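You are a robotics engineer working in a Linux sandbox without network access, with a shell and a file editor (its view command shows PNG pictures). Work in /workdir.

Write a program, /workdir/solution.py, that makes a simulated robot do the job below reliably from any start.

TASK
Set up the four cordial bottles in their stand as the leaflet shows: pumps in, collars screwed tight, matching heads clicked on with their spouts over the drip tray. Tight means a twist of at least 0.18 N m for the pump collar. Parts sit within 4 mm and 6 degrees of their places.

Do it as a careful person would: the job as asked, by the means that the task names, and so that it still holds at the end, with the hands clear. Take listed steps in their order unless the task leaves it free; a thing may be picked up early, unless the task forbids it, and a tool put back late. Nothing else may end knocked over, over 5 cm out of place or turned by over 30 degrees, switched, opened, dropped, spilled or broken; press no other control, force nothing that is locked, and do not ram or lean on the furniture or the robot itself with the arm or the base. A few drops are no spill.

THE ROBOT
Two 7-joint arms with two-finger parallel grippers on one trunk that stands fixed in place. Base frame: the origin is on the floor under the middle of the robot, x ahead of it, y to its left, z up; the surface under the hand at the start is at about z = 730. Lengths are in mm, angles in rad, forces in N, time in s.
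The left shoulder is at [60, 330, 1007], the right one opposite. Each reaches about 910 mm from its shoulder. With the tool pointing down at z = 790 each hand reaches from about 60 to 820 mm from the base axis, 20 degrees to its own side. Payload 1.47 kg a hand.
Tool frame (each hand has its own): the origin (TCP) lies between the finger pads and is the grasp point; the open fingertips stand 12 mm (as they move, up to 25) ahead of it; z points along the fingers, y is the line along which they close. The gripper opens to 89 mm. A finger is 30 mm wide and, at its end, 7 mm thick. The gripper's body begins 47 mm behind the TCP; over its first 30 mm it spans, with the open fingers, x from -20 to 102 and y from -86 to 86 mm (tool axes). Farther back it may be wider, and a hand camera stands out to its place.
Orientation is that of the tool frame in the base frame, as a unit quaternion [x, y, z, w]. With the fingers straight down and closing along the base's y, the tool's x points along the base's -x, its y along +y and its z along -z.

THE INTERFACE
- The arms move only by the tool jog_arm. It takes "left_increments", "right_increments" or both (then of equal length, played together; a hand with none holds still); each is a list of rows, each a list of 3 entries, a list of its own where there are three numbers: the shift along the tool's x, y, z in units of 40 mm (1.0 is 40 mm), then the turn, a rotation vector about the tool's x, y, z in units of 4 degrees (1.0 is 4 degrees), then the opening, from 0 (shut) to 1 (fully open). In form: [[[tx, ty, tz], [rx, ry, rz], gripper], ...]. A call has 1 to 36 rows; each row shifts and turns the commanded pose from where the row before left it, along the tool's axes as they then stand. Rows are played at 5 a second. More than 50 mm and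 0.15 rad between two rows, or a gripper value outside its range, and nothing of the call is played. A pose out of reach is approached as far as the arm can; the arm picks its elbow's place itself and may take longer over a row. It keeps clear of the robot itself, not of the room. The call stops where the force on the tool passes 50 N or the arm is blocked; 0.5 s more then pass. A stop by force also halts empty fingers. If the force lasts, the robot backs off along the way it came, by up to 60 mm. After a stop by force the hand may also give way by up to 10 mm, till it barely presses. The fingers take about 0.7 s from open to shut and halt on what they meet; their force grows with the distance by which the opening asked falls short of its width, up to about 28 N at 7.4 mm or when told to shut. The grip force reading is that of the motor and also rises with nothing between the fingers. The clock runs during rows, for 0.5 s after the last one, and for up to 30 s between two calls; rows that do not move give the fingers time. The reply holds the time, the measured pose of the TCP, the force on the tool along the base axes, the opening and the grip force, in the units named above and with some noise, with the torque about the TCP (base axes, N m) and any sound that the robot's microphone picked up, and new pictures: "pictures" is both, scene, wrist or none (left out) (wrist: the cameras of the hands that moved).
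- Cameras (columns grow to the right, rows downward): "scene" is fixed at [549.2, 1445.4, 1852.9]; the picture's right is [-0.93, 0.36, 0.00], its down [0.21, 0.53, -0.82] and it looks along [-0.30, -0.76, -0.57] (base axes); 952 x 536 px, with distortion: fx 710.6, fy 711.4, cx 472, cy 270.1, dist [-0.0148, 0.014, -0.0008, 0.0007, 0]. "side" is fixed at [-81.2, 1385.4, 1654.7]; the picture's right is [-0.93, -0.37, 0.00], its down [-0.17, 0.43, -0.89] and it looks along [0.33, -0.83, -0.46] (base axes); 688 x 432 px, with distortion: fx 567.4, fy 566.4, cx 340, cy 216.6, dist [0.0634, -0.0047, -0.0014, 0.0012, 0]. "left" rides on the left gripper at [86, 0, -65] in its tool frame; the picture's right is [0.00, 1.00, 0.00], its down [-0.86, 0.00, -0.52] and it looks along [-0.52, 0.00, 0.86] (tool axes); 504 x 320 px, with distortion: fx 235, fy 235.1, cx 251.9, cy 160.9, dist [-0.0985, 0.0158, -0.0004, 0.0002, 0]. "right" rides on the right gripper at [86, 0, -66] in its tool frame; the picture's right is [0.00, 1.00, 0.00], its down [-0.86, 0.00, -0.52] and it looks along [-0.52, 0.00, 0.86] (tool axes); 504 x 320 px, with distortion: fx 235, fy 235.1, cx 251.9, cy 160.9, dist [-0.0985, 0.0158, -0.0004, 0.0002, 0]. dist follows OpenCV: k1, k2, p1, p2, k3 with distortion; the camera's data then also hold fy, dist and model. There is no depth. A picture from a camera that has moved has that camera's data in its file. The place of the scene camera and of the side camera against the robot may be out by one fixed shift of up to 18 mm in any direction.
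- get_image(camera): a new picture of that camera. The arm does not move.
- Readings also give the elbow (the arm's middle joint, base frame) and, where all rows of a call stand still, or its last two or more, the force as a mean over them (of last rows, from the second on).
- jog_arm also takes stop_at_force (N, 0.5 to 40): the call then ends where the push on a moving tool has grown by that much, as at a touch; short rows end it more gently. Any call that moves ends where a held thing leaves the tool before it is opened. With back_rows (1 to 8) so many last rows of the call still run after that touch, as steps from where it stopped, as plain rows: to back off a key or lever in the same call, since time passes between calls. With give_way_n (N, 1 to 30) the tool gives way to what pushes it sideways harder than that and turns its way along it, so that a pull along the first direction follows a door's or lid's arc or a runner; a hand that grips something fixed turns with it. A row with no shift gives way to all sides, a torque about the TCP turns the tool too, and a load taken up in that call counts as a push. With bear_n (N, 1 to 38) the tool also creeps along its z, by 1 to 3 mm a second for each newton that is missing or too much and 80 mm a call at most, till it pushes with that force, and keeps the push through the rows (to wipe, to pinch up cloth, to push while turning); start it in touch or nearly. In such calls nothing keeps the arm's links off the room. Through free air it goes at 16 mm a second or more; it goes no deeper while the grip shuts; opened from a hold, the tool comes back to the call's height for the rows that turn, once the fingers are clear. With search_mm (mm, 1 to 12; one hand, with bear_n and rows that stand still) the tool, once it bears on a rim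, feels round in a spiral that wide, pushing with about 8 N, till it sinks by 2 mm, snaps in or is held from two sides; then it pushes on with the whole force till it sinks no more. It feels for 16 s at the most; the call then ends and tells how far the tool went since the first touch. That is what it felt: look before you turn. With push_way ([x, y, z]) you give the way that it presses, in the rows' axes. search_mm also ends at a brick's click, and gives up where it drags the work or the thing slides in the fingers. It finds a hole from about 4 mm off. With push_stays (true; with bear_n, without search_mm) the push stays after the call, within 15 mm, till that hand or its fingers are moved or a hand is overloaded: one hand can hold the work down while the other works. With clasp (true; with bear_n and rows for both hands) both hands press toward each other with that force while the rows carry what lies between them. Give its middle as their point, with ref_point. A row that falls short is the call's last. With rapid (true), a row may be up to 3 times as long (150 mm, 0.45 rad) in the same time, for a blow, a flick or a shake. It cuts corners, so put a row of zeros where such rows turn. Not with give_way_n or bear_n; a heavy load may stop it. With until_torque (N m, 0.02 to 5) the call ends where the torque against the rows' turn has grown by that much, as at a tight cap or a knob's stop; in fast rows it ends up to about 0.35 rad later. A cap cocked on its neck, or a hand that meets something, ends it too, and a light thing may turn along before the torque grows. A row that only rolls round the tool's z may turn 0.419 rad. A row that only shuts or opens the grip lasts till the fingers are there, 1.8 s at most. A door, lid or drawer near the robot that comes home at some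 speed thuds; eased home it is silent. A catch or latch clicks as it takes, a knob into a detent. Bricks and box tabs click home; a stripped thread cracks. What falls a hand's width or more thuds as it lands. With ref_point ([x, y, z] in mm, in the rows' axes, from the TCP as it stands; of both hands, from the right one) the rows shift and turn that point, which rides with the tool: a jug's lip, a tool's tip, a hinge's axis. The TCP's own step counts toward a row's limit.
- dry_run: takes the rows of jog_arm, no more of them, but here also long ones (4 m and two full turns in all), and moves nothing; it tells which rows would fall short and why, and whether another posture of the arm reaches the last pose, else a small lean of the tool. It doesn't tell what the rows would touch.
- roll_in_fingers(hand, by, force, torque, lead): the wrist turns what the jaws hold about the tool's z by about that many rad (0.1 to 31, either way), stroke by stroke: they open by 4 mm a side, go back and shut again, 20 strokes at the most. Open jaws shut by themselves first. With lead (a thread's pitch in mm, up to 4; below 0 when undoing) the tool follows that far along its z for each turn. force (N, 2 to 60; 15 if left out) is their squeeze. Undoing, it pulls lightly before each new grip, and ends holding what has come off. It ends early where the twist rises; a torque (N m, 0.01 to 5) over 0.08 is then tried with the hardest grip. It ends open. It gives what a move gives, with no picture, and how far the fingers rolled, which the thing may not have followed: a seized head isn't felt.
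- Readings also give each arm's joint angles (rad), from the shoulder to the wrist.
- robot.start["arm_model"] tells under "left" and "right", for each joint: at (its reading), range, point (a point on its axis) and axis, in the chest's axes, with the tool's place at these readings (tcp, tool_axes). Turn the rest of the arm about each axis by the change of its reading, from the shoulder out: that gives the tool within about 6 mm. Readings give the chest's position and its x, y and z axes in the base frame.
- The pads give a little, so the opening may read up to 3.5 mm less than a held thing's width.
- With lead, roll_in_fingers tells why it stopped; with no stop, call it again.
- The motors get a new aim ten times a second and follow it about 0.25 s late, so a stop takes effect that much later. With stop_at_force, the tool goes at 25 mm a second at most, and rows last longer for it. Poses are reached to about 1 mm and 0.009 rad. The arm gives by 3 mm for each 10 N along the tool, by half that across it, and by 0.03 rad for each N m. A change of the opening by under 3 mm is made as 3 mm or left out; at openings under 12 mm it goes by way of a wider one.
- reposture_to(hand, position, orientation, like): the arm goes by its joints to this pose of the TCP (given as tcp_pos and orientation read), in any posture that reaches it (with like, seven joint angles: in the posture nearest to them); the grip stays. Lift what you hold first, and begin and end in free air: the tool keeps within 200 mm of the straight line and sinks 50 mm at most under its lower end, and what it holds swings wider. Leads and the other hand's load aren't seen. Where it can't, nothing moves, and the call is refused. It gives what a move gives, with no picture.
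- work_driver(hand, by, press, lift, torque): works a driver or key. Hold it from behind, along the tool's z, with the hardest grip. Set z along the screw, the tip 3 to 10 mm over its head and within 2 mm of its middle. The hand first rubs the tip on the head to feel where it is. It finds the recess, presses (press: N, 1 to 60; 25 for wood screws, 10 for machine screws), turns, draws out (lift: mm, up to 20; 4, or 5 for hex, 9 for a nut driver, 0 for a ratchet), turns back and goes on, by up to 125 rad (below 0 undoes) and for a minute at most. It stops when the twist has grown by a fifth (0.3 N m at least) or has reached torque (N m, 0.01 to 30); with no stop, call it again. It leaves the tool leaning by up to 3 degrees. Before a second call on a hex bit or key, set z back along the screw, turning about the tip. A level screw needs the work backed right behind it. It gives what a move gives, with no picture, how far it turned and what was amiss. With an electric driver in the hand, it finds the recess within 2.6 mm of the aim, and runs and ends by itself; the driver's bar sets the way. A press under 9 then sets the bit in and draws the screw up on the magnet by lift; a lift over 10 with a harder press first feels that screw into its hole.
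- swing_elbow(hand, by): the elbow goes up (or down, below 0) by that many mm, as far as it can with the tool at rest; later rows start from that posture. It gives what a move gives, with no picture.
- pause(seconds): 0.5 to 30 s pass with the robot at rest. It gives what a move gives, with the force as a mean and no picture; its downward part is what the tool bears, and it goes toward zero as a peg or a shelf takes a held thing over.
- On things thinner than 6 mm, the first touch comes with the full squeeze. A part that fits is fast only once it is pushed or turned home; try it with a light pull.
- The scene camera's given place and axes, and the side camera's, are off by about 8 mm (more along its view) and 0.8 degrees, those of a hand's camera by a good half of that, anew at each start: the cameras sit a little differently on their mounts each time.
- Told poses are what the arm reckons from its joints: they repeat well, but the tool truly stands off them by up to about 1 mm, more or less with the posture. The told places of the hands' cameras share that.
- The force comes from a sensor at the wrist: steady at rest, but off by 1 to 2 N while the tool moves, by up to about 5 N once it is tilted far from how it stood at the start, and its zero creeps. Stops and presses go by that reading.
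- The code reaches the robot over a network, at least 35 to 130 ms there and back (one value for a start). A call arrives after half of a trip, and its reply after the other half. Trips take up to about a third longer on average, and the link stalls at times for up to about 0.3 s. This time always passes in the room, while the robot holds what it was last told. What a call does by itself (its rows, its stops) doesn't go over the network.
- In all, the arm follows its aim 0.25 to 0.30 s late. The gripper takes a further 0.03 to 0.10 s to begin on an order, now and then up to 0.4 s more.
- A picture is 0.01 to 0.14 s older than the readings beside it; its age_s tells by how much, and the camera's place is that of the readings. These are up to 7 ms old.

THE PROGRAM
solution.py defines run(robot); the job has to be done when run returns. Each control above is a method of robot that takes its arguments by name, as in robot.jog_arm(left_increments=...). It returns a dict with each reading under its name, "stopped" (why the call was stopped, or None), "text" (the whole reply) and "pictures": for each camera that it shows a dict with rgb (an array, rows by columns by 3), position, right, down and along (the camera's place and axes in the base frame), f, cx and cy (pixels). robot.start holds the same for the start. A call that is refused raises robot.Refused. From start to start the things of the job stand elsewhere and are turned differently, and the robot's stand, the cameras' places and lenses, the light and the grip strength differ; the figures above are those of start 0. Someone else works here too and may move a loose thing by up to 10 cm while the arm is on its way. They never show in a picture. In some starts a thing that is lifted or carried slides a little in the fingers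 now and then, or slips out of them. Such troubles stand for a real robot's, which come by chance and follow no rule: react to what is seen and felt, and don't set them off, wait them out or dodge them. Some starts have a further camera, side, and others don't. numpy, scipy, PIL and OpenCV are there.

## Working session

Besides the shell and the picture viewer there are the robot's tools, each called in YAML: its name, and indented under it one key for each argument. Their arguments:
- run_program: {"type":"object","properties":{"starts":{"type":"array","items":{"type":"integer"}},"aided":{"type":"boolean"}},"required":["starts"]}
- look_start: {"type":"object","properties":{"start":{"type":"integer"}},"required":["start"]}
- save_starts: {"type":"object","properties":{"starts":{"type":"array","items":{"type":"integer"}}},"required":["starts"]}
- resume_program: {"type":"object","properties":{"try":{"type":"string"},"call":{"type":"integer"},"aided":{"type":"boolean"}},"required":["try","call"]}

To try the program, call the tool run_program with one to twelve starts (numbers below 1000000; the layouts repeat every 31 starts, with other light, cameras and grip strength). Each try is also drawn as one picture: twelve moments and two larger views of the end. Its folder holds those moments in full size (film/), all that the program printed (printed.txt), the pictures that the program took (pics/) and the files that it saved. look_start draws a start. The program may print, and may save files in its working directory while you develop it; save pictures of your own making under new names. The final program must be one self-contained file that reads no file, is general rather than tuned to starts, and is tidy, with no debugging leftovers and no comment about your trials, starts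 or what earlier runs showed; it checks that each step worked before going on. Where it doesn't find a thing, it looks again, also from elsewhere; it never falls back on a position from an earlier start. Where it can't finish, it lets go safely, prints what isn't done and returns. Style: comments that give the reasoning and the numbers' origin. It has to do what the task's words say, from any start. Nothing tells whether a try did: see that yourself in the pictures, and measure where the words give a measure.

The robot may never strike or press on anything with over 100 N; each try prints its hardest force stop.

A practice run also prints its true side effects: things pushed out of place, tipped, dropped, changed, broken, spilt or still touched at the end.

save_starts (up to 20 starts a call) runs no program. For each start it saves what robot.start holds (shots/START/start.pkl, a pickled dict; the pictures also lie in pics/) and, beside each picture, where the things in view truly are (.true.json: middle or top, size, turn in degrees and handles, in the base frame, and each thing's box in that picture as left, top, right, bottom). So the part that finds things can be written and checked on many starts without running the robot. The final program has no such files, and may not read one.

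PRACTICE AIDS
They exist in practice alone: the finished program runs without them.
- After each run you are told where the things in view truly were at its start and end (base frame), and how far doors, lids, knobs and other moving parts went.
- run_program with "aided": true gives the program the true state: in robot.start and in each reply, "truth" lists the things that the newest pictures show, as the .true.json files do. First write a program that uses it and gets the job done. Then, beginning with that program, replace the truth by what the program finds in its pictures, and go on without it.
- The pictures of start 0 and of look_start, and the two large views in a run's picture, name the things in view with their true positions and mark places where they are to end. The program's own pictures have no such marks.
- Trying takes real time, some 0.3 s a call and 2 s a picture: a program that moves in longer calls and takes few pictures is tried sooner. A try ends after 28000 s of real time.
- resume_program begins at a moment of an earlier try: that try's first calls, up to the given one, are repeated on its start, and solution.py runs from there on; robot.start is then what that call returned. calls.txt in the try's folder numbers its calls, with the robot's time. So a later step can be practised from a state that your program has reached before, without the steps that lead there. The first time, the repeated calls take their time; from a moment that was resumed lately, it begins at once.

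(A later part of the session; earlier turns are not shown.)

```bash
cd /workdir && cat src/p0*.py 2>/dev/null; cat src/p1_shapes.py src/p2_vision.py
```

```text
"""Set up four cordial bottles in their stand: bottles, pumps, collars, heads.

Every thing has a measured model made of convex solids. The same models are
fitted to the edges in the hand cameras' pictures and are used to keep the hands
clear of their surroundings. Lengths are in mm; poses are 4 x 4 matrices.
"""
import collections
import functools
import heapq
import itertools

import cv2
import numpy as np
from scipy.spatial import ConvexHull
from scipy.spatial.transform import Rotation

TABLE = 730.0               # given
MAT = TABLE + 6.0           # top of the two grey mats that the parts come on
UP = np.array([0.0, 0.0, 1.0])


# ---------------------------------------------------------------- poses

def shift(x=0.0, y=0.0, z=0.0):
    pose = np.eye(4)
    pose[:3, 3] = x, y, z
    return pose


def turn(axis, degrees):
    pose = np.eye(4)
    pose[:3, :3] = Rotation.from_euler(axis, degrees, degrees=True).as_matrix()
    return pose


def from_step(step):
    """The pose for six numbers: a shift and a rotation vector."""
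    pose = shift(*step[:3])
    pose[:3, :3] = cv2.Rodrigues(np.asarray(step[3:], float))[0]
    return pose


def to_step(pose):
    return np.r_[pose[:3, 3], Rotation.from_matrix(pose[:3, :3]).as_rotvec()]


def inv(pose):
    return np.linalg.inv(pose)


def apply(pose, points):
    """Points carried by one pose, or by each of a stack of poses."""
    return points @ np.swapaxes(pose[..., :3, :3], -1, -2) + pose[..., None, :3, 3]


def norm(vectors):
    return np.linalg.norm(vectors, axis=-1)


def yaw_of(pose):
    return np.degrees(np.arctan2(pose[1, 0], pose[0, 0]))


def tilt_of(pose):
    return np.degrees(np.arccos(np.clip(pose[2, 2], -1, 1)))


def raised(pose, height, way=UP):
    return shift(*(height * way)) @ pose


def wrap(degrees, period=360.0):
    return (degrees + period / 2) % period - period / 2


DOWN = turn("y", 180)       # fingers down, the camera on the robot's side


# ---------------------------------------------------------------- shapes

class Solid:
    """A convex piece: its corner points and the planes that bound it."""

    def __init__(self, *points):
        self.points = np.vstack(points).astype(float)
        self.planes = np.unique(ConvexHull(self.points).equations.round(3), axis=0)


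def ring(radius, z, half=0.0):
    """A circle, or a square of that half width whose corners have the radius."""
    angle = (np.arange(32) + 0.5) * np.pi / 16
    way = np.c_[np.cos(angle), np.sin(angle)]
    return np.c_[radius * way + max(half - radius, 0) * np.sign(way), np.full(32, z)]


def turned(*profile):
    return Solid(*(ring(radius, z) for radius, z in profile))


def box(xs, ys, zs):
    return Solid(list(itertools.product(xs, ys, zs)))


def rectangle(xs, ys, z):
    return np.array([(xs[i], ys[j], z) for i, j in ((0, 0), (1, 0), (1, 1), (0, 1))], float)


def disc(centre, axis, radius):
    across = np.linalg.svd([axis])[2][1:]
    return centre + ring(radius, 0)[::2, :2] @ across


def rod(start, end, radius):
    axis = np.subtract(end, start)
    return Solid(disc(start, axis, radius), disc(end, axis, radius))


class Shape:
    """Solids, and closed lines for the sharp edges that show inside their outline."""

    def __init__(self, solids, lines=()):
        self.solids, self.lines = solids, lines
        self.points = np.vstack([solid.points for solid in solids])
        self.low, self.high = self.points.min(0), self.points.max(0)

    def skin(self):
        """Points about 9 mm apart on the surface, the corners among them."""
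        points = [self.points]
        for solid in self.solids:
            for corners in solid.points[ConvexHull(solid.points).simplices]:
                n = int(norm(corners - np.roll(corners, 1, 0)).max() / 5) + 1
                shares = [(i, j, n - i - j) for i in range(n + 1) for j in range(n + 1 - i)]
                points.append(np.array(shares) @ corners / n)
        points = np.vstack(points)
        return np.vstack([points[np.unique(np.round(points / 9), axis=0, return_index=True)[1]],
                          self.points[np.unique(np.round(self.points / 4), axis=0, return_index=True)[1]]])

    def gap(self, points):
        """How far points are outside the shape at least; below zero inside it."""
        return np.min([(s.planes[:, :3] @ points.T + s.planes[:, 3:]).max(0) for s in self.solids], 0)

    def nearness(self, eye, points, grow):
        """For rays from the eye, the distance to the point over the distance at which
        they meet the grown shape: above 1 it hides the point, at 0 it is missed."""
        rays, nearest = np.float32(points - eye).T, np.zeros(len(points))
        for solid in self.solids:
            outside = solid.planes[:, :3] @ eye + solid.planes[:, 3] - grow + 1e-5
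            cuts = np.float32(solid.planes[:, :3] / -outside[:, None]) @ rays
            enter = cuts[outside > 0].min(0, initial=np.inf)
            leave = cuts[outside < 0].max(0, initial=0)
            nearest = np.maximum(nearest, np.where(enter > leave, enter, 0))
        return nearest


# The sizes below were measured in close, calibrated pictures of each thing.
# Each has its origin under the middle of its foot and z along its axis.
POCKET_X = (-105, -35, 35, 105)     # left to right, seen from the drip tray (-y)
POCKET_Y, POCKET_FLOOR, POCKET_RIM, TRAY = 27.5, 16, 56, 21.5
STAND = Shape([box((-144.1, 144.1), (-11.9, 67), (0, POCKET_RIM)),
               box((-144.1, 144.1), (-67, 0), (0, 16))],
              [rectangle((x - 26.8, x + 26.8), (0.1, 54.9), POCKET_RIM) for x in POCKET_X]
              + [rectangle((-134, 134), (-61.3, -17.5), TRAY)])
SLOT_X = (-93, -31, 31, 93)         # where the rack holds the pumps, 8 above its foot
RACK = Shape([box((-130, 130), (-15, 15), (108, 130)),
              box((-130, -122), (-15, 15), (0, 109)), box((122, 130), (-15, 15), (0, 109))],
             [rectangle((-130, 130), (-15, 15), 130)])
LEAFLET_LEAN = shift(z=4) @ turn("x", -32)
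LEAFLET = Shape([Solid(apply(LEAFLET_LEAN, box(     # many points, as some may be behind a camera
    np.linspace(-213, 213, 9), (0, 4), np.linspace(0, 310, 8)).points))])
BOTTLE = Shape([Solid(ring(5.5, 0, 22.8), ring(8.2, 2.4, 25.5), ring(8.2, 116.4, 25.5), ring(15.8, 123.6)),
                turned((13.4, 120), (13.4, 142))], [ring(10.5, 142), ring(8, 117.7, 23.7)])
PUMP = Shape([turned((3.2, 0), (3.2, 84)), turned((3.2, 78.5), (8.3, 88.3), (8.3, 123)),    # tube, body
              turned((13.1, 121.6), (13.1, 122.6), (12.4, 123.3)),                          # flange
              turned((7.5, 123), (7.5, 140.5), (6.7, 141.3)), turned((4, 140), (4, 161.1), (3, 162.1))],
             [ring(3, 162.1), ring(7.1, 141.1), ring(7.5, 123.3), ring(12.4, 123.3)])
COLLAR = Shape([turned((17.6, 0), (17.6, 17.7), (16.3, 19))], [ring(8, 19), ring(14.5, 0)])
HEAD = Shape([turned((10.7, 0), (10.7, 15)), turned((12.8, 13.7), (12.8, 23.3), (11.1, 25)),
              rod((0, -10, 19.4), (0, -50.5, 18.3), 2.85),                      # the spout
              rod((0, -49.5, 18.3), (0, -55.6, 12.2), 2.85)], [ring(4.5, 0)])


def resting(shape, turned_by, span):
    """A way to rest, midway between table and mat height, and the span of yaws that differ."""
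    return shift(z=TABLE + 3 - apply(turned_by, shape.points)[:, 2].min()) @ turned_by, span


RESTS = {
    STAND: [(shift(z=TABLE), 360)], LEAFLET: [(shift(z=TABLE), 360)], RACK: [(shift(z=MAT), 180)],
    BOTTLE: [resting(BOTTLE, shift(), 90), resting(BOTTLE, turn("x", 90), 360)],
    PUMP: [(shift(z=MAT + 8), 1), resting(PUMP, turn("x", 85.3), 360)],     # in the rack, or lying
    COLLAR: [resting(COLLAR, turn("y", a), span) for a, span in ((0, 1), (180, 0), (90, 360))],
    HEAD: [resting(HEAD, turn("yx", a), 360) for a in ((0, 0), (180, 0), (82, 10), (-82, 10))]}


def tip_of(width):
    """The fingertips' z: they swing on 55 mm links and stand at 12 when open."""
    return np.sqrt(55.0 ** 2 - (width / 2 - 9) ** 2) - 30.04


def finger_solids(width):
    """For each finger the pad, the plate behind it, the rib on that and the inner link."""
    y, tip, solids = width / 2, tip_of(width), []
    pad = ring(3, 0)[:, :2]
    pad += np.sign(pad) * (11.6, 15.8) + (0, tip - 20.2)
    for side in (-1, 1):
        solids += [Solid(*(np.insert(pad, 1, side * (y + depth), 1) for depth in (0.1, 3))),
                   box((-15.8, 15.8), (side * (y + 1.9), side * (y + 7.05)), (tip - 39.3, tip - 2.5)),
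                   box((-8, 8), (side * (y + 3), side * (y + 13.8)), (tip - 45, tip - 11.8)),
                   link(side, 13.1, (y + 11, tip - 46), (20, -76))]
    return solids


def link(side, half, *pivots):
    return Solid(*(disc((x, side * y, z), (1, 0, 0), 6.1) for x in (-half, half) for y, z in pivots))


@functools.lru_cache(None)
def hand_shape(width):
    """The whole hand at an opening in whole mm, in the tool frame."""
    swing = np.arcsin((width / 2 - 9) / 55) + 0.48
    solids = finger_solids(width) + [
        link(side, 7, (width / 2 + 11, tip_of(width) - 46), (35, -91),
             (35 + 49 * np.sin(swing), -91 + 49 * np.cos(swing))) for side in (-1, 1)]
    body = Solid(*(rectangle((-x, x), (-y, y), z) for x, y, z in (
        (25, 35, -47), (14, 51, -47), (37, 22, -125), (22, 50, -125))), ring(41, -160))
    plug = box((-54, -30), (-16, 16), (-120, -82))
    camera = box((-12, 12), (-12, 12), (-12, 12)).points
    return Shape(solids + [body, plug, rod((30, 0, -122), (85, 0, -86), 6),
                           Solid(apply(shift(90, 0, -83) @ turn("y", -31), camera))])


class Thing:
    def __init__(self, name, shape, colour=None, pose=None):
        self.name, self.shape, self.colour, self.pose = name, shape, colour, pose
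        self.base = None        # the thing that it sits in or on, if any

    def at(self, pose):
        return Thing(self.name, self.shape, self.colour, pose)

    def nearness(self, eye, points, grow):
        local = apply(inv(self.pose), np.vstack([eye, points]))
        return self.shape.nearness(local[0], local[1:], grow)

    @property
    def middle(self):
        return apply(self.pose, (self.shape.low + self.shape.high)[None] / 2)[0]

    @property
    def lowest(self):
        return apply(self.pose, self.shape.points)[:, 2].min()

    @property
    def radius(self):
        return norm(self.shape.high - self.shape.low) / 2


# ---------------------------------------------------------------- pictures

FOCAL, CANVAS = 235.0, np.array([568, 352])     # pinhole that holds a hand camera's picture
PINHOLE = np.array([[FOCAL, 0, CANVAS[0] / 2], [0, FOCAL, CANVAS[1] / 2], [0, 0, 1]])


def sample(image, pixels):
    if not pixels.size:
        return np.zeros(pixels.shape[:2] + image.shape[2:])
    return cv2.remap(image, pixels.astype(np.float32), None, cv2.INTER_LINEAR)


def ramp(value, zero, one):
    return np.clip((value - zero) / (one - zero), 0, 1)


class View:
    """A hand camera's picture, rid of lens distortion, with the camera's pose."""

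    def __init__(self, picture, pose, blockers, gain=1.0):
        lens = np.array([[picture["f"], 0, picture["cx"]],
                         [0, picture.get("fy", picture["f"]), picture["cy"]], [0, 0, 1]])
        source = cv2.initUndistortRectifyMap(lens, np.array(picture.get("dist", np.zeros(5))),
                                             None, PINHOLE, CANVAS, cv2.CV_32FC2)[0]
        rgb = np.float32(picture["rgb"]) / 255
        self.rgb = cv2.remap(rgb, source, None, cv2.INTER_CUBIC, borderMode=cv2.BORDER_REPLICATE)
        self.pose, self.gain = pose, gain
        self.masks = {}
        # The palm can show in the lowest rows.
        self.clear = sample(np.ones(rgb.shape[:2], np.uint8)[:-20], source)
        for thing in blockers:
            self.clear &= 1 - self.silhouette(thing)
        self.clear = cv2.erode(self.clear, np.ones((5, 5), np.uint8))

    @property
    def eye(self):
        return self.pose[:3, 3]

    def project(self, points):
        local = (points - self.eye) @ self.pose[:3, :3]
        return FOCAL * local[..., :2] / np.maximum(local[..., 2:], 1) + CANVAS / 2

    def ahead(self, points):
        """Those of the points that lie well in front of the camera."""
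        return points[(points - self.eye) @ self.pose[:3, 2] > 0.2 * norm(points - self.eye) + 12]

    def silhouette(self, thing):
        image = np.zeros(CANVAS[::-1], np.uint8)
        for solid in thing.shape.solids:
            points = self.ahead(apply(thing.pose, solid.points))
            if len(points):
                hull = cv2.convexHull(np.int32(16 * self.project(points)))
                cv2.fillConvexPoly(image, hull, 1, shift=4)
        return image

    def depth(self, things):
        """The distance from the camera to the nearest of the things, for each pixel."""
        image = np.full(CANVAS[::-1], 1e4, np.float32)
        for thing in things:
            rows, columns = np.nonzero(self.silhouette(thing))
            rays = np.c_[np.c_[columns, rows] - CANVAS / 2, np.full(len(rows), FOCAL)]
            near = thing.nearness(self.eye, apply(self.pose, rays / norm(rays)[:, None]), 1.0)
            image[rows, columns] = np.minimum(image[rows, columns], 1 / (near + 1e-4))
        return image

    def mask(self, colour):
        """How much each pixel looks like that colour, from 0 to 1."""
        if colour not in self.masks:
            self.masks[colour] = np.float32(colour_mask(self.rgb * self.gain, colour))
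        return self.masks[colour]


def colour_mask(rgb, colour):
    """The limits lie between the colours as measured with the table's wood at WOOD:
    hue 3 red, 26 the stand, 35 the table, 47 yellow, 139 green, 181 teal."""
    rgb = np.float32(np.clip(cv2.GaussianBlur(rgb, None, 0.5), 0.01, None))
    hue, saturation, value = cv2.split(cv2.cvtColor(rgb, cv2.COLOR_RGB2HSV))

    def band(centre, half, fade):
        return ramp(abs(wrap(hue - centre)), half + fade, half) * ramp(value * saturation, 0.04, 0.09)

    # Grey things differ from their background only by degree, so these masks are slopes.
    if colour == "black":
        return 1.6 * ramp(np.log(value), -0.3, -3.0) * ramp(value * saturation, 0.2, 0.07)
    if colour == "white":
        return ramp(np.log(rgb.min(2)), -1.3, -0.1) * ramp(saturation, 0.5, 0.2)
    if colour == "edge":
        step = cv2.morphologyEx(rgb, cv2.MORPH_GRADIENT, np.ones((3, 3), np.uint8))
        return ramp(norm(step), 0.05, 0.15) * cv2.dilate(ramp(saturation, 0.25, 0.15), None)
    if colour == "yellow":      # near the wood in hue, but far purer
        pure = ramp((rgb[..., 1] - rgb[..., 2]) / value, 0.42, 0.54) * band(50, 12, 5)
        return np.maximum(pure, band(56, 11, 4) * ramp(saturation, 0.25, 0.4))
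    centre, half, fade, pale = {"red": (0, 10, 6, 0.25), "brown": (24, 5, 3, 0.25),
                                "green": (132, 24, 8, 0.15), "teal": (181, 14, 8, 0.15)}[colour]
    return band(centre, half, fade) * ramp(saturation, pale, pale + 0.2)


WOOD = np.array([0.68, 0.55, 0.36])


def white_balance(views):
    """Gains that bring the table's wood, the brighter and redder half of what the
    views show at table height, to WOOD."""
    grid = np.stack(np.meshgrid(np.arange(380, 720, 8), np.arange(-550, 600, 8), TABLE), -1)[:, :, 0]
    rgb = np.vstack([sample(v.rgb, v.project(grid))[sample(v.clear, v.project(grid)) > 0]
                     for v in views])
    rgb = rgb[rgb[:, 1] > np.percentile(rgb[:, 1], 30)]
    redness = rgb[:, 0] / (rgb[:, 2] + 0.01)
    return WOOD / np.median(rgb[redness > np.median(redness)], axis=0)


def outline(thing, view, others=()):
    """Points 2 px apart on a thing's visible edges, with their normals in the
    picture, and whether they are on its border against the background."""
    points, normals = [np.zeros((0, 3))], [np.zeros((0, 2))]
    loops = [(solid.points, True) for solid in thing.shape.solids]
    for corners, solid in loops + [(line, False) for line in thing.shape.lines]:
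        corners = view.ahead(apply(thing.pose, corners))
        if len(corners) < 4:
            continue
        pixels = view.project(corners)
        order = cv2.convexHull(np.float32(pixels), returnPoints=False)[:, 0] if solid \
            else np.arange(len(corners))
        order = np.r_[order, order[0]]
        sides = np.diff(pixels[order], axis=0)
        length = np.r_[0, np.cumsum(norm(sides) + 1e-6)]
        along = np.arange(0, length[-1], 2.0)
        points.append(np.stack([np.interp(along, length, c) for c in corners[order].T], 1))
        normals.append(sides[np.searchsorted(length, along, "right") - 1, ::-1] * (1, -1))
    points, normals = np.vstack(points), np.vstack(normals)
    normals /= norm(normals)[:, None] + 1e-9

    seen = sample(view.clear, view.project(points)[None])[0] > 0
    seen &= thing.nearness(view.eye, points, -0.15) < 1
    for other in others:
        if other is not thing and in_front(other, thing, view):
            seen &= other.nearness(view.eye, points, 1.0) < 1.02
    points, normals = points[seen], normals[seen]
    beside = points + normals @ view.pose[:3, :2].T * 1.5 / FOCAL * norm(points - view.eye)[:, None]
    return points, normals, thing.nearness(view.eye, beside, 0) == 0


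def in_front(other, thing, view):
    ray, offset = thing.middle - view.eye, other.middle - view.eye
    part = np.clip(offset @ ray / (ray @ ray), 0, 1)
    return norm(offset - part * ray) < other.radius + part * thing.radius


# ---------------------------------------------------------------- fitting

class Edges:
    """Edge strength in a picture along the normals through a thing's outline."""

    def __init__(self, thing, view, others, reach, by_colour=False):
        self.view = view
        points, normals, border = outline(thing, view, others)
        by_colour = by_colour and thing.colour not in ("edge", "white")
        keep = border if by_colour else np.ones(len(points), bool)
        self.points, self.normals, self.start = points[keep], normals[keep], view.project(points[keep])
        self.offsets = np.arange(-reach - 1, reach + 1.1, 0.5)
        if not keep.any():
            return
        taps = np.arange(-reach - 1.5, reach + 1.6, 0.5)
        pixels = self.start[:, None] + taps[:, None] * self.normals[:, None]
        tangents = self.normals[:, None, ::-1] * (0.7, -0.7)
        image = view.mask(thing.colour) if by_colour else view.rgb
        values = sum(sample(image, pixels + k * tangents) for k in (-1, 0, 1)) / 3
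        fall = values[:, :-2] - values[:, 2:]
        self.strength = 0.2 * np.maximum(fall, 0) if by_colour else norm(fall)
        before, here, after = self.strength[:, :-2], self.strength[:, 1:-1], self.strength[:, 2:]
        peak = (here > before) & (here >= after)
        self.peaks = self.offsets[1:-1] + peak * 0.25 * (after - before) \
            / np.maximum(2 * here - before - after, 1e-6)
        # Grain makes steps of up to 0.02 a pixel; from 0.06 on, an edge is plain.
        self.trust = peak * here ** 2 / (here ** 2 + 0.04 ** 2)
        self.appeal = peak * here ** 0.7

    def moved(self, motion):
        return ((self.view.project(apply(motion, self.points)) - self.start) * self.normals).sum(-1)

    def match(self, motion, spread):
        """For each point, the way to the likeliest edge, and a weight for it."""
        miss = self.peaks - self.moved(motion)[:, None]
        best = (self.appeal * np.exp(-0.5 * (miss / (1.5 * spread)) ** 2)).argmax(1)
        chosen = np.arange(len(best)), best
        return miss[chosen], self.trust[chosen] / (1 + (miss[chosen] / spread) ** 2)


def fit(sights, frame, sigma, others=(), reach=8):
    """The motion that brings things onto the edges in pictures. `sights` pairs views
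    with things at their expected poses, which they may leave together by about `sigma`
    along and about the axes of `frame`. The search narrows from `reach` pixels: first to
    the border of a thing's colour, which is hard to mistake, then to the sharp edges."""
    nudges = np.array([0.05] * 3 + [5e-4] * 3)
    step, prior = np.zeros(6), np.diag(1 / np.square(np.maximum(sigma, 1e-5)))
    first = sights[0][1][0]
    if first.shape in (PUMP, COLLAR):       # their turn about their own axis can't be seen
        prior[3:, 3:] += 1e8 * np.outer(*[first.pose[:3, 2] @ frame[:3, :3]] * 2)

    def motion(step):
        return frame @ from_step(step) @ inv(frame)

    for pixels in (r for r in (30, 20, 13, 8, 4, 2, 1.2) if r <= reach):
        start, edges = motion(step), []
        for view, things in sights:
            moved = [thing.at(start @ thing.pose) for thing in things]
            edges += [Edges(thing, view, [*others, *moved], pixels, pixels > 2) for thing in moved]
        edges = [e for e in edges if len(e.points)]
        for spread in pixels * np.array([0.8, 0.6, 0.45, 0.35]) if edges else ():
            motions = np.array([motion(step + d) for d in np.vstack([np.zeros(6), np.diag(nudges)])]) @ inv(start)
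            moved = np.hstack([e.moved(motions) for e in edges])
            slope = (moved[1:] - moved[0]) / nudges[:, None]
            miss, weight = np.hstack([e.match(motions[0], spread) for e in edges])
            weight /= max(spread, 1) ** 2
            step += np.linalg.solve(slope * weight @ slope.T + prior, slope * weight @ miss - prior @ step)
    return motion(step)


def fitted(thing, views, frame, sigma, others=(), reach=8):
    return thing.at(fit([(view, [thing]) for view in views], frame, sigma, others, reach) @ thing.pose)


def matched(thing, views, others, by_colour=False):
    """The share of the outline that lies on edges, or on its colour's border. A match on
    one side only, as along a mat's edge, is discounted, and twenty points count as
    missed, so that a mere glimpse proves little."""
    total, count = 0.0, 20
    for edges in (Edges(thing, view, others, 2, by_colour) for view in views):
        if len(edges.points):
            weight = edges.match(np.eye(4), 1.3 if by_colour else 0.8)[1]
            total += max(weight.sum() - norm((weight - weight.mean()) @ edges.normals), 0)
            count += len(weight)
    return total / count


def agreement(thing, views, others):
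    """From 0 to 1, how well both edges and colour bear out that the thing is there."""
    return np.sqrt(matched(thing, views, others) * matched(thing, views, others, True))


def settle(thing, views, others, reach=8, rise=3.0):
    """Fit a thing that lies about. Small parts may be tipped on a mat's edge, which makes
    11 degrees or more; a fit within 6 degrees of a plain rest is levelled. Pictures tell
    height poorly, so it is only used to choose between the table and a mat."""
    if len(RESTS[thing.shape]) > 1:
        thing, reach = fitted(thing, views, shift(*thing.middle), (15, 15, rise, 0.1, 0.1, 0.3), others, reach), 2
        upward = max((rest[2, :3] for rest, _ in RESTS[thing.shape]), key=lambda up: up @ thing.pose[2, :3])
        level = Rotation.align_vectors([UP], [thing.pose[:3, :3] @ upward])[0].as_rotvec()
        if norm(level) < np.radians(6):
            thing.pose = from_step(np.r_[thing.middle, level]) @ shift(*-thing.middle) @ thing.pose
        if thing.lowest < MAT + 4:
            thing.pose = raised(thing.pose, (MAT if thing.lowest > TABLE + 3 else TABLE) - thing.lowest)
    return fitted(thing, views, shift(*thing.middle), (15, 15, 0, 0, 0, 0.3), others, reach)


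# ---------------------------------------------------------------- searching

CELL = 4.0
GRID = np.stack(np.meshgrid(np.arange(180, 1140, CELL), np.arange(-760, 800, CELL), indexing="ij"), -1)


@functools.lru_cache(None)
def probes(shape, number):
    """Points in a resting shape and points beside it, as seen from above."""
    rest = RESTS[shape][number][0]
    if shape is RACK:           # grey on grey: known by the edges of its bar alone
        edge = np.array([(x, y, 130) for x in range(-130, 131, 10) for y in (-15, 15)]
                        + [(x, y, 130) for x in (-130, 130) for y in range(-12, 13, 3)])
        return apply(rest, edge), apply(rest, np.vstack([edge * (1.07, 1.6, 1), edge * (0.93, 0.4, 1)]))
    if shape is LEAFLET:        # only its margin is plain white
        margin = np.array([(x, 0, -150) for x in range(-200, 201, 16)]
                          + [(x, 0, z) for x in (-207, 207) for z in range(-140, 0, 14)])
        return [apply(rest @ LEAFLET_LEAN @ shift(z=156), margin * scale) for scale in (1, 1.08)]
    # The stand's tray is not brown, and a pump's thin tube hardly shows.
    solids = {STAND: shape.solids[:1], PUMP: shape.solids[2 - number:]}.get(shape, shape.solids)
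    thing, random = Thing("", Shape(solids), pose=rest), np.random.default_rng(0)
    inner = apply(rest, np.vstack([random.dirichlet(np.full(len(s.points), 2 / len(s.points)),
                                                    48 // len(solids)) @ s.points for s in solids]))
    angle = 2.4 * np.arange(len(inner))

    def walked_out(grow):
        points = inner.copy()
        for _ in range(450):
            within = thing.nearness(1e5 * UP, points, grow) > 0
            points[within, :2] += np.c_[np.cos(angle), np.sin(angle)][within]
        return points

    return np.vstack([inner, walked_out(-1.9)]), walked_out(6)


def search(thing, views, others, wanted, lift):
    """Find things of this look on the table, or `lift` above it; gives (agreement, pose).
    The pictures vote on a grid for the colour. Each way of resting is swept over the
    votes at all turns, and the best few places are then fitted and judged."""
    depths = [np.where(view.clear, view.depth(others), 0) for view in views]

    @functools.lru_cache(None)
    def votes(z):
        points = np.float32(np.insert(GRID, 2, z, -1))
        total, count = 0, 0.5   # half a vote against, so that barely seen places lose
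        for view, depth in zip(views, depths):
            pixels = view.project(points)
            seen = sample(depth, pixels) > norm(points - view.eye) - 6
            total, count = total + seen * sample(view.mask(thing.colour), pixels), count + seen
        return (np.pad(np.float32(total / count), 75),
                np.pad(np.float32((total + 0.25) / count) ** 2, 75, constant_values=1))

    def mean_vote(points, layer):
        return sum(votes(int(z * CELL))[layer][75 + i:75 + i + len(GRID), 75 + j:75 + j + GRID.shape[1]]
                   for i, j, z in np.int32(np.round(points / CELL))) / len(points)

    found = []
    for number, (rest, span) in enumerate(RESTS[thing.shape]):
        inner, outer = probes(thing.shape, number)
        middle = inner[:, :2].mean(0)
        peaks = []
        for yaw in np.arange(0, span, np.degrees(2 * CELL / norm(inner[:, :2] - middle).max())):
            spin = turn("z", yaw) @ shift(*-middle, lift)
            score = mean_vote(apply(spin, inner), 0) - np.sqrt(mean_vote(apply(spin, outer), 1))
            for _ in range(wanted + 2):
                i, j = np.unravel_index(score.argmax(), score.shape)
                peaks.append((score[i, j], shift(*GRID[i, j]) @ spin))
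                cv2.circle(score, (j, i), 6, -9, -1)
        tried = []
        for vote, place in sorted(peaks, key=lambda peak: -peak[0]):
            points = apply(place, inner)
            if len(tried) < wanted + 3 and all(norm(points - p).mean() > 25 for p in tried):
                tried.append(points)
                guess = settle(thing.at(place @ rest), views, others, 13 if thing.radius > 100 else 8)
                found.append((agreement(guess, views, others), guess.pose))
    return found


def calibrate(views, widths, mount):
    """The camera's true pose on the hand, from how it sees the fingers. It is off the
    told one by some 4 mm and 0.3 degrees along and about each axis."""
    fingers = [[Thing("fingers", Shape(finger_solids(w)), "black", np.eye(4))] for w in widths]
    return inv(fit(list(zip(views, fingers)), mount, [4] * 3 + [0.005] * 3, reach=30)) @ mount


def true_up(views, things, mount):
    """The fingers fix the camera's direction only roughly. Things of known height, seen
    from opposite sides, correct it. The views are changed to suit."""
    tools = [view.pose @ inv(mount) for view in views]
    for view in views:
        view.pose = mount
    sights = [(view, [thing.at(inv(tool) @ thing.pose) for thing in things]) for view, tool in zip(views, tools)]
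    mount = inv(fit(sights, shift(z=10), (0, 0, 0, 0.005, 0.005, 0.005), reach=4)) @ mount
    for view, tool in zip(views, tools):
        view.pose = tool @ mount
    return mount
```

```bash
cd /workdir && cat src/p3_arm.py
```

```text
# ---------------------------------------------------------------- the arms

OPEN, EMPTY = 89.0, 3.0     # the full opening, and less than the thinnest part's width


class Mishap(Exception):
    """A step did not go as expected. After a new look round it can be tried again."""


class Arm:
    def __init__(self, robot, readings, side):
        self.robot, self.readings, self.side = robot, readings, side
        model = robot.start["arm_model"][side]
        chest = shift(*readings["chest position"])
        chest[:3, :3] = np.transpose(readings["chest axes"])
        self.zero, self.limits = np.array(model["at"]), np.array(model["range"])
        self.pivots = apply(chest, np.array(model["point"]))
        self.axes = model["axis"] / norm(model["axis"])[:, None] @ chest[:3, :3].T
        self.tool = chest @ shift(*model["tcp"])
        self.tool[:3, :3] @= Rotation.from_matrix(np.transpose(model["tool_axes"])).as_matrix()
        self.opening = OPEN                 # as last asked for
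        self.load = self.grasp = None       # the held thing, and how it was taken
        self.hold = None                    # its pose in the tool frame
        self.mount = self.gain = None       # the camera's pose there, and its white balance

    @property
    def pose(self):
        pose = shift(*self.read("tcp_pos"))
        pose[:3, :3] = Rotation.from_quat(self.read("orientation")).as_matrix()
        return pose

    @property
    def width(self):
        return float(self.read("gripper_width"))

    def read(self, name):
        return np.array(self.readings[f"{self.side}_{name}"])

    def call(self, control, **arguments):
        try:
            reply = getattr(self.robot, control)(**arguments)
        except self.robot.Refused as refusal:
            raise Mishap(f"the {self.side} arm refused a move: {refusal}") from refusal
        self.readings.update(reply)
        if self.load:
            self.load.pose = self.pose @ self.hold
        return reply

    def jog(self, pose, **options):
        """A straight line. It is reckoned from the measured pose, so a move that goes on
        the way the last one went also takes out the joints' slack."""
        move = to_step(inv(self.pose) @ pose)
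        count = int(max(norm(move[:3]) / 20, norm(move[3:]) / 0.1)) + 1
        step, twist = move[:3] / count, move[3:] / count
        rows = [[(Rotation.from_rotvec(-twist * done).apply(step) / 40).tolist(),
                 (np.degrees(twist) / 4).tolist(), self.opening / OPEN] for done in range(count)]
        return self.call("jog_arm", **{f"{self.side}_increments": rows}, **options)

    def grip(self, opening):
        self.opening = min(float(opening), OPEN)
        self.jog(self.pose)

    def swing(self, pose, joints, splits=3):
        """Go by the joints. The robot refuses a swing that tips a load on the way;
        its two halves tip it less, and a short piece can be jogged."""
        try:
            reply = self.call("reposture_to", hand=self.side, position=pose[:3, 3].tolist(),
                              orientation=Rotation.from_matrix(pose[:3, :3]).as_quat().tolist(),
                              like=joints.tolist()) if splits >= 0 else self.jog(pose)
        except Mishap:
            if splits < 0:
                raise
            middle = (self.read("joint angles") + joints) / 2
            self.swing(self.forward(middle[None])[0][0], middle, splits - 1)
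            return self.swing(pose, joints, splits - 1)
        if reply["stopped"]:
            raise Mishap(f"the {self.side} arm was stopped on its way: {reply['stopped']}")

    def snapshot(self):
        """A picture, and the hand as it stood then."""
        return self.jog(self.pose, pictures="wrist")["pictures"][self.side], self.hand()

    def hand(self):
        return Thing("hand", hand_shape(round(self.width)), pose=self.pose)

    def forward(self, joints):
        """For rows of joint angles the tool's pose, and each joint's point and axis."""
        pose, pivots, axes = np.tile(np.eye(4), (len(joints), 1, 1)), [], []
        for angle, pivot, axis in zip((joints - self.zero).T[..., None, None], self.pivots, self.axes):
            pivots.append(apply(pose, pivot[None])[:, 0])
            axes.append(pose[:, :3, :3] @ axis)
            twist = np.zeros((4, 4))
            twist[:3] = np.c_[np.cross(np.eye(3), axis), np.cross(pivot, axis)]
            pose = pose @ (np.eye(4) + np.sin(angle) * twist + (1 - np.cos(angle)) * (twist @ twist))
        return pose @ self.tool, np.stack(pivots, 1), np.stack(axes, 1)

    def solve(self, poses, margin=1.0):
        """Joint angles for the poses, and which are in reach with a margin for corrections.
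        The third joint stays at zero: that keeps the elbow high and away from the trunk."""
        poses = np.array(poses)
        joints = np.tile([0, 0.1, 0, 1.5, 0, 1.2, 0.0], (len(poses), 1))
        wanted = poses[:, :3, 3] - 200 * poses[:, :3, 2] - self.pivots[0]
        now = self.forward(joints[:1])[0][0, :3, 3] - self.pivots[0]
        joints[:, 0] = (np.arctan2(wanted[:, 1], wanted[:, 0]) - np.arctan2(now[1], now[0])) * self.axes[0, 2]
        free = [0, 1, 3, 4, 5]
        for _ in range(16):
            tool, pivots, axes = self.forward(joints)
            slope = np.dstack([np.cross(axes, tool[:, None, :3, 3] - pivots) / 300,
                               np.cross(axes, tool[:, None, :3, 2])])[:, free]
            miss = np.hstack([(poses - tool)[:, :3, 3] / 300, (poses - tool)[:, :3, 2]])
            step = np.linalg.solve(slope @ np.swapaxes(slope, 1, 2) + 1e-3 * np.eye(5), slope @ miss[..., None])
            joints[:, free] += np.clip(step[..., 0], -0.3, 0.3)
        joints[:, 6] = np.arctan2((np.cross(tool[:, :3, 0], poses[:, :3, 0]) * axes[:, 6]).sum(1),
                                  (tool[:, :3, 0] * poses[:, :3, 0]).sum(1))
        stretch = norm(pivots[:, 5] - pivots[:, 0])
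        slack = norm(pivots[:, 3] - pivots[:, 0]) + norm(pivots[:, 5] - pivots[:, 3]) - stretch
        spare = np.minimum(joints - self.limits[:, 0], self.limits[:, 1] - joints).min(1)
        # Neither at a joint's end, nor stretched out straight, nor folded against the robot.
        return joints, (norm(miss) < 1e-3) & (spare > 0.15 * margin) & (slack > 8 * margin) \
            & (stretch > 215 + 15 * margin) & (pivots[:, 5, 0] > 170 + 20 * margin)


# ---------------------------------------------------------------- the scene

COLOURS = ("teal", "green", "red", "yellow")    # the leaflet's order: mint, lime, cherry, lemon
# Things agree with their pictures by 0.35 to 0.7, in glare or shadow by 0.25. The best
# look-alike on the whole table stays under 0.25, the best at a given place under 0.15.
SEEN, THERE = 0.28, 0.19


def tool_at(x, y, z, yaw, lean=0.0):
    """A tool pose; with a lean above zero the fingers point away from the camera's side."""
    return shift(x, y, z) @ turn("z", yaw) @ turn("y", -lean) @ DOWN


# Poses above everything on the table that show all of it in reach, from three sides.
LOOKOUTS = {"left": [(400, 120, 1080, 0, -10), (500, 230, 1070, 270), (480, 200, 1080, 90),
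                     (400, 420, 1090, 345, -10)],
            "right": [(480, -130, 1060, 270), (480, -180, 1060, 90), (480, -450, 1050, 90),
                      (540, -330, 1050, 30, -10), (400, -420, 1070, 15, -12)]}


class Scene:
    """What is known of the table, and moving and looking about in it."""

    def __init__(self, robot):
        readings = dict(robot.start)
        self.arms = [Arm(robot, readings, side) for side in ("left", "right")]
        self.stand, self.rack = Thing("stand", STAND, "brown"), Thing("pump rack", RACK, "edge")
        self.bottles = {c: Thing(f"{c} bottle", BOTTLE, c) for c in COLOURS}
        self.pumps = [Thing("pump", PUMP, "white") for _ in COLOURS]
        self.collars = [Thing("collar", COLLAR, "black") for _ in COLOURS]
        self.heads = {c: Thing(f"{c} head", HEAD, c) for c in COLOURS}
        self.leaflet = Thing("leaflet", LEAFLET, "white")
        self.things = [self.stand, self.rack, self.leaflet,
                       *self.bottles.values(), *self.pumps, *self.heads.values(), *self.collars]

    def other_arm(self, arm):
        return self.arms[arm is self.arms[0]]

    def holder(self, thing):
        return next((arm for arm in self.arms if arm.load is thing), None)

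    def known(self, *but):
        return [thing for thing in self.things if thing.pose is not None and thing not in but]

    def move(self, thing, pose):
        """Note a thing's new pose; what sits on it goes along."""
        for rider in self.known():
            if rider.base is thing:
                self.move(rider, pose @ inv(thing.pose) @ rider.pose)
        thing.pose = pose

    # ---- keeping clear

    def obstacles(self, arm):
        return self.known(arm.load) + [self.other_arm(arm).hand()]

    @staticmethod
    def gaps(points, obstacles, far=40.0):
        """For each row of points, its least distance to the obstacles, up to `far`."""
        flat = points.reshape(-1, 3)
        least, low, high = np.full(len(flat), far), flat.min(0) - far, flat.max(0) + far
        for thing in obstacles:
            corners = apply(thing.pose, thing.shape.points)
            if (corners.min(0) < high).all() and (corners.max(0) > low).all():
                local = apply(inv(thing.pose), flat)
                near = ((local > thing.shape.low - far) & (local < thing.shape.high + far)).all(1)
                least[near] = np.minimum(least[near], thing.shape.gap(local[near]))
        return least.reshape(points.shape[:-1]).min(-1)

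    def clearance(self, arm, joints, width, obstacles):
        """The room round the hand and the forearm (55 thick from its middle) in these
        postures. The mats' height is known well, so the fingertips may come closer to it.
        Far to the side of the things there may be a wall."""
        tool, pivots, _ = arm.forward(joints)
        hand = apply(tool, hand_shape(round(width)).skin)
        forearm = np.hstack([np.linspace(pivots[:, 3], pivots[:, 5], 8, axis=1), pivots[:, 5:],
                             apply(tool, np.array([(0, 0, -200), (0, 0, -245)]))])
        sides = [-350, 350] + [thing.middle[1] for thing in self.known()]
        return np.min([self.gaps(hand, obstacles), 4 * (hand[..., 2].min(1) - MAT - 2),
                       self.gaps(forearm, obstacles, 95.0) - 55, forearm[..., 2].min(1) - MAT - 55,
                       forearm[..., 1].min(1) - min(sides) + 150, max(sides) + 150 - forearm[..., 1].max(1)], 0)

    def room(self, arm, joints):
        """The room round the arm as it is now, and round its load."""
        obstacles = self.obstacles(arm)
        room = self.clearance(arm, joints, arm.width, obstacles)
        if arm.load:
            load = apply(arm.forward(joints)[0] @ arm.hold, arm.load.shape.skin)
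            room = np.min([room, self.gaps(load, obstacles), load[..., 2].min(1) - MAT], 0)
        return room

    @staticmethod
    def hidden(point, eyes, obstacles):
        return np.max([thing.nearness(point, eyes, 3) for thing in obstacles], 0) > 1

    def route(self, arm, target, cramped=False):
        """Postures to swing through. Swings keep 15 mm clear, except near the two ends,
        and going sideways low down costs extra, since things there may have been moved."""
        poses = [target]
        for end in (arm.pose, target):
            inward = (arm.pivots[0] - end[:3, 3]) * (1, 1, 0)
            poses += [raised(raised(end, back, inward / norm(inward)), rise) for back in (0, 60, 130)
                      for rise in np.unique(np.clip(1100 - end[2, 3], 0, (60, 130, 220)))]
            if cramped:
                poses += [raised(end, far, -end[:3, 2]) for far in (30, 80)]
                poses += [shift(*aside) @ end for far, rise in ((30, 30), (70, 10), (70, 70))
                          for aside in ring(far, rise)[::4]]
        joints, reached = arm.solve(poses, 0.3)
        if not reached[0]:
            raise Mishap(f"a pose is out of the {arm.side} arm's reach")
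        nodes = np.vstack([arm.read("joint angles"), joints[reached]])
        marks = hand_shape(round(arm.width)).points[::40]
        if arm.load:
            marks = np.vstack([marks, apply(arm.hold, arm.load.shape.points[::20])])

        def trail(a, b, count):
            return apply(arm.forward(np.linspace(nodes[a], nodes[b], count))[0], marks)

        def cost(a, b):
            points = trail(a, b, 9)
            sideways = norm(np.diff(points[..., :2], axis=0)).mean(1)
            low = ramp(points[..., 2].min(1), 930, 860)
            return 40 + 30 * abs(nodes[a] - nodes[b]).max() + norm(np.diff(points, axis=0)).mean(1).sum() \
                + 1.5 * sideways @ (low[1:] + low[:-1])

        def free(a, b):
            length = norm(np.diff(trail(a, b, 9), axis=0)).max(1).sum()
            gone = np.linspace(0, length, int(length / 12) + 3)
            needed = np.minimum(15, np.minimum(spare[a] + 0.1 * gone, spare[b] + 0.1 * gone[::-1]))
            return (self.room(arm, np.linspace(nodes[a], nodes[b], len(gone))) > needed).all()

        spare = np.r_[np.minimum(self.room(arm, nodes[:2]) - 3, 6), np.full(len(nodes), 7 if cramped else 15)]
        queue, closed = [(0.0, [0])], set()
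        while queue:
            spent, path = heapq.heappop(queue)
            if path[-1] in closed or len(path) > 1 and not free(*path[-2:]):
                continue
            if path[-1] == 1:
                return nodes[path[1:]]
            closed.add(path[-1])
            for node in set(range(len(nodes))) - closed:
                heapq.heappush(queue, (spent + cost(path[-1], node), path + [node]))
        if cramped:
            raise Mishap(f"the {arm.side} arm has no free way")
        return self.route(arm, target, True)

    def travel(self, arm, target):
        path = self.route(arm, target)
        for pose, joints in zip([*arm.forward(path)[0][:-1], target], path):
            arm.swing(pose, joints)

    def park(self, arm):
        """Wait at the last lookout, on the arm's own side."""
        home = tool_at(*LOOKOUTS[arm.side][-1])
        if norm(arm.pose[:3, 3] - home[:3, 3]) > 10:
            self.travel(arm, home)

    # ---- looking

    def view(self, arm):
        """A new view. What the hand holds is checked in it, and then masked out."""
        picture, hand = arm.snapshot()
        view = View(picture, hand.pose @ arm.mount, [hand], arm.gain)
        if arm.load:
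            self.check_hold(arm, view)
            view = View(picture, view.pose, [hand, arm.load], arm.gain)
        return view

    def check_hold(self, arm, view):
        """Between flat pads a part mostly stays as it is. It may also slide down, or even
        slide aside and swivel; each is believed only if the picture agrees clearly better."""
        part = arm.load
        if arm.width < EMPTY:
            raise Mishap(f"the {part.name} has slipped out of the fingers")
        frame, others = part.pose @ arm.grasp.frame, self.obstacles(arm)
        cases = [(0.0, (1, 0.2, 0, 0, 0, 0.02), [(0, 0, 0)]),
                 (0.07, (1, 0.2, 4, 0, 0, 0.03), [(0, z, 0) for z in (0, 7, -7, -14, -21)]),
                 (0.17, (4, 0.2, 4, 0, 0.1, 0.1), itertools.product((0, -6, 6), (0, -8), (0, -15, 15)))]
        best, score = part, 0.2
        for doubt, sigma, starts in cases:
            for x, z, swivel in starts if score + doubt < 0.65 else ():
                guess = part.at(frame @ shift(x, 0, z) @ turn("y", swivel) @ inv(arm.grasp.frame))
                guess = fitted(guess, [view], frame, sigma, others, 13 if doubt else 8)
                if (merit := matched(guess, [view], others) - doubt) > score:
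                    best, score = guess, merit
        dev_hold(arm, view, part, best, others)  #DEV
        part.pose, arm.hold = best.pose, inv(arm.pose) @ best.pose

    def look_at(self, arm, point, like, apart):
        """A close view of a point past the fingers, with the hand turned as nearly as it
        can be like the given pose. The things `apart` are the ones to be looked at."""
        turns = [shift(*-like[:3, 3]) @ like]
        turns += [tool_at(0, 0, 0, yaw, lean) for yaw in range(0, 360, 30) for lean in (0, -30)]
        options = list(itertools.product(turns, (140, 170, 200, 240, 290)))
        poses = np.array([shift(*point) @ turned_by @ shift(*-(arm.mount @ (0, -0.2 * far, far, 1))[:3])
                          for turned_by, far in options])
        joints, reached = arm.solve(poses)
        eyes = (poses @ arm.mount)[:, :3, 3]
        cost = np.array([far + 100 * norm(to_step(inv(like) @ turned_by)[3:]) for turned_by, far in options])
        cost += 300 * (self.hidden(point, eyes, self.known(arm.load, *apart)) | (eyes[:, 2] < point[2] + 100))
        cost[~reached | (self.room(arm, joints) < 15)] = np.inf
        if cost.min() == np.inf:
            raise Mishap(f"the {arm.side} hand finds no place to look from")
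        self.travel(arm, poses[cost.argmin()])
        return self.view(arm)

    def tour(self, arm):
        """Views from the arm's lookouts. The first tour also calibrates the camera,
        for which the fingers are shown at several openings."""
        shots, widths = [], []
        for lookout, opening in zip(LOOKOUTS[arm.side], (20, 50, OPEN, OPEN, OPEN)):
            self.travel(arm, tool_at(*lookout))
            if not arm.load:
                arm.grip(opening)
            picture, hand = arm.snapshot()
            shots.append((picture, [hand, arm.load.at(arm.load.pose)] if arm.load else [hand]))
            widths.append(arm.width)

        def views():
            return [View(picture, near[0].pose @ arm.mount, near, arm.gain) for picture, near in shots]

        if arm.mount is None:
            camera = shift(*picture["position"])
            camera[:3, :3] = Rotation.from_matrix(
                np.transpose([picture[axis] for axis in ("right", "down", "along")])).as_matrix()
            arm.mount = inv(hand.pose) @ camera
            arm.gain = white_balance(views())
            arm.mount = calibrate([View(shot[0], arm.mount, [], arm.gain) for shot in shots], widths, arm.mount)
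        return views()

    def survey(self):
        """Look over the whole table, check each thing's place and search for the missing."""
        first = self.stand.pose is None
        self.park(self.arms[1])
        tours = {arm: self.tour(arm) for arm in self.arms}
        views = sum(tours.values(), [])
        for things in [self.things[:2], self.things[:2], self.things] if first else []:
            self.take_stock(things, views)
            for arm, tour in tours.items():
                arm.mount = true_up(tour, self.known(self.leaflet), arm.mount)
        self.take_stock(self.things, views)
        return views

    def take_stock(self, things, views):
        for thing in things:
            loose = thing.base is not self.stand and not self.holder(thing)
            if thing.pose is not None and loose and not self.refit(thing, views, close=False):
                if thing is self.stand:
                    self.find(thing, views)
                else:
                    thing.pose = thing.base = None
        for thing in things:
            if thing.pose is None:
                self.find(thing, views)

    def refit(self, thing, views, close=True):
        """Correct a thing's pose, and tell whether the views bear it out. Close views come
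        from one side only, so they leave its height as the look round gave it."""
        riders = [rider for rider in self.known() if rider.base is thing]
        others = self.known(thing, *riders, *(arm.load for arm in self.arms))
        if thing.base:      # it has about 1 mm of play
            guesses = [fitted(thing, views, thing.pose, (1, 1, 0, 0, 0, 0.03), others, 4)]
        elif riders:        # they may hide most of it, so they lead the way
            motion = fit([(view, [thing] + riders) for view in views], thing.pose, (5, 5, 0, 0, 0, 0.05), others)
            guesses = [member.at(motion @ member.pose) for member in [thing] + riders]
            guesses[0] = fitted(guesses[0], views, thing.pose, (1.5, 1.5, 0, 0, 0, 0.01), others + guesses[1:], 4)
        else:
            guesses = [settle(thing, views, others, 8, 0.1 if close else 3)]
            if close and thing.shape is COLLAR:     # its two ends look much the same
                over = settle(thing.at(thing.pose @ shift(z=COLLAR.high[2]) @ turn("y", 180)), views, others, 8, 0.1)
                if matched(over, views, others) > matched(guesses[0], views, others) + 0.04:
                    guesses = [over]
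        scores = [agreement(guess, views, others + guesses) for guess in guesses]
        if close: dev_fit("refit", thing, guesses[0], scores, views, others + guesses)  #DEV
        if max(scores) < (THERE if close and not riders else SEEN):
            return False
        for member, guess in zip([thing] + riders, guesses):
            member.pose = guess.pose
        return True

    def find(self, thing, views):
        """Search the rack, then the table and, for what may have fallen, the stand."""
        others = self.known(thing)
        twins = [other for other in others if other.shape is thing.shape]

        def best(found):
            return max([(0, None)] + [
                (score, pose) for score, pose in found
                if all(norm(thing.at(pose).middle - twin.middle) > 22 for twin in twins)], key=lambda f: f[0])

        score = 0
        if thing.shape is PUMP and self.rack.pose is not None:
            slots = [thing.at(self.rack.pose @ shift(x, 0, 8)) for x in SLOT_X]
            score, pose = best((agreement(slot, views, others), slot.pose) for slot in slots)
            thing.base = self.rack if score > SEEN else None
        for lift in (0, TRAY - 3, POCKET_RIM - 3) if len(RESTS[thing.shape]) > 1 else (0,):
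            if score <= SEEN:
                score, pose = best(search(thing, views, others, 4 if thing.shape is COLLAR else 1, lift))
                score -= 0.12 * (thing.shape is PUMP)       # a mat's edge can pass for a lying pump
        if score > SEEN and thing.pose is not None:
            self.move(thing, pose)
        elif score > SEEN:
            thing.pose = pose
```

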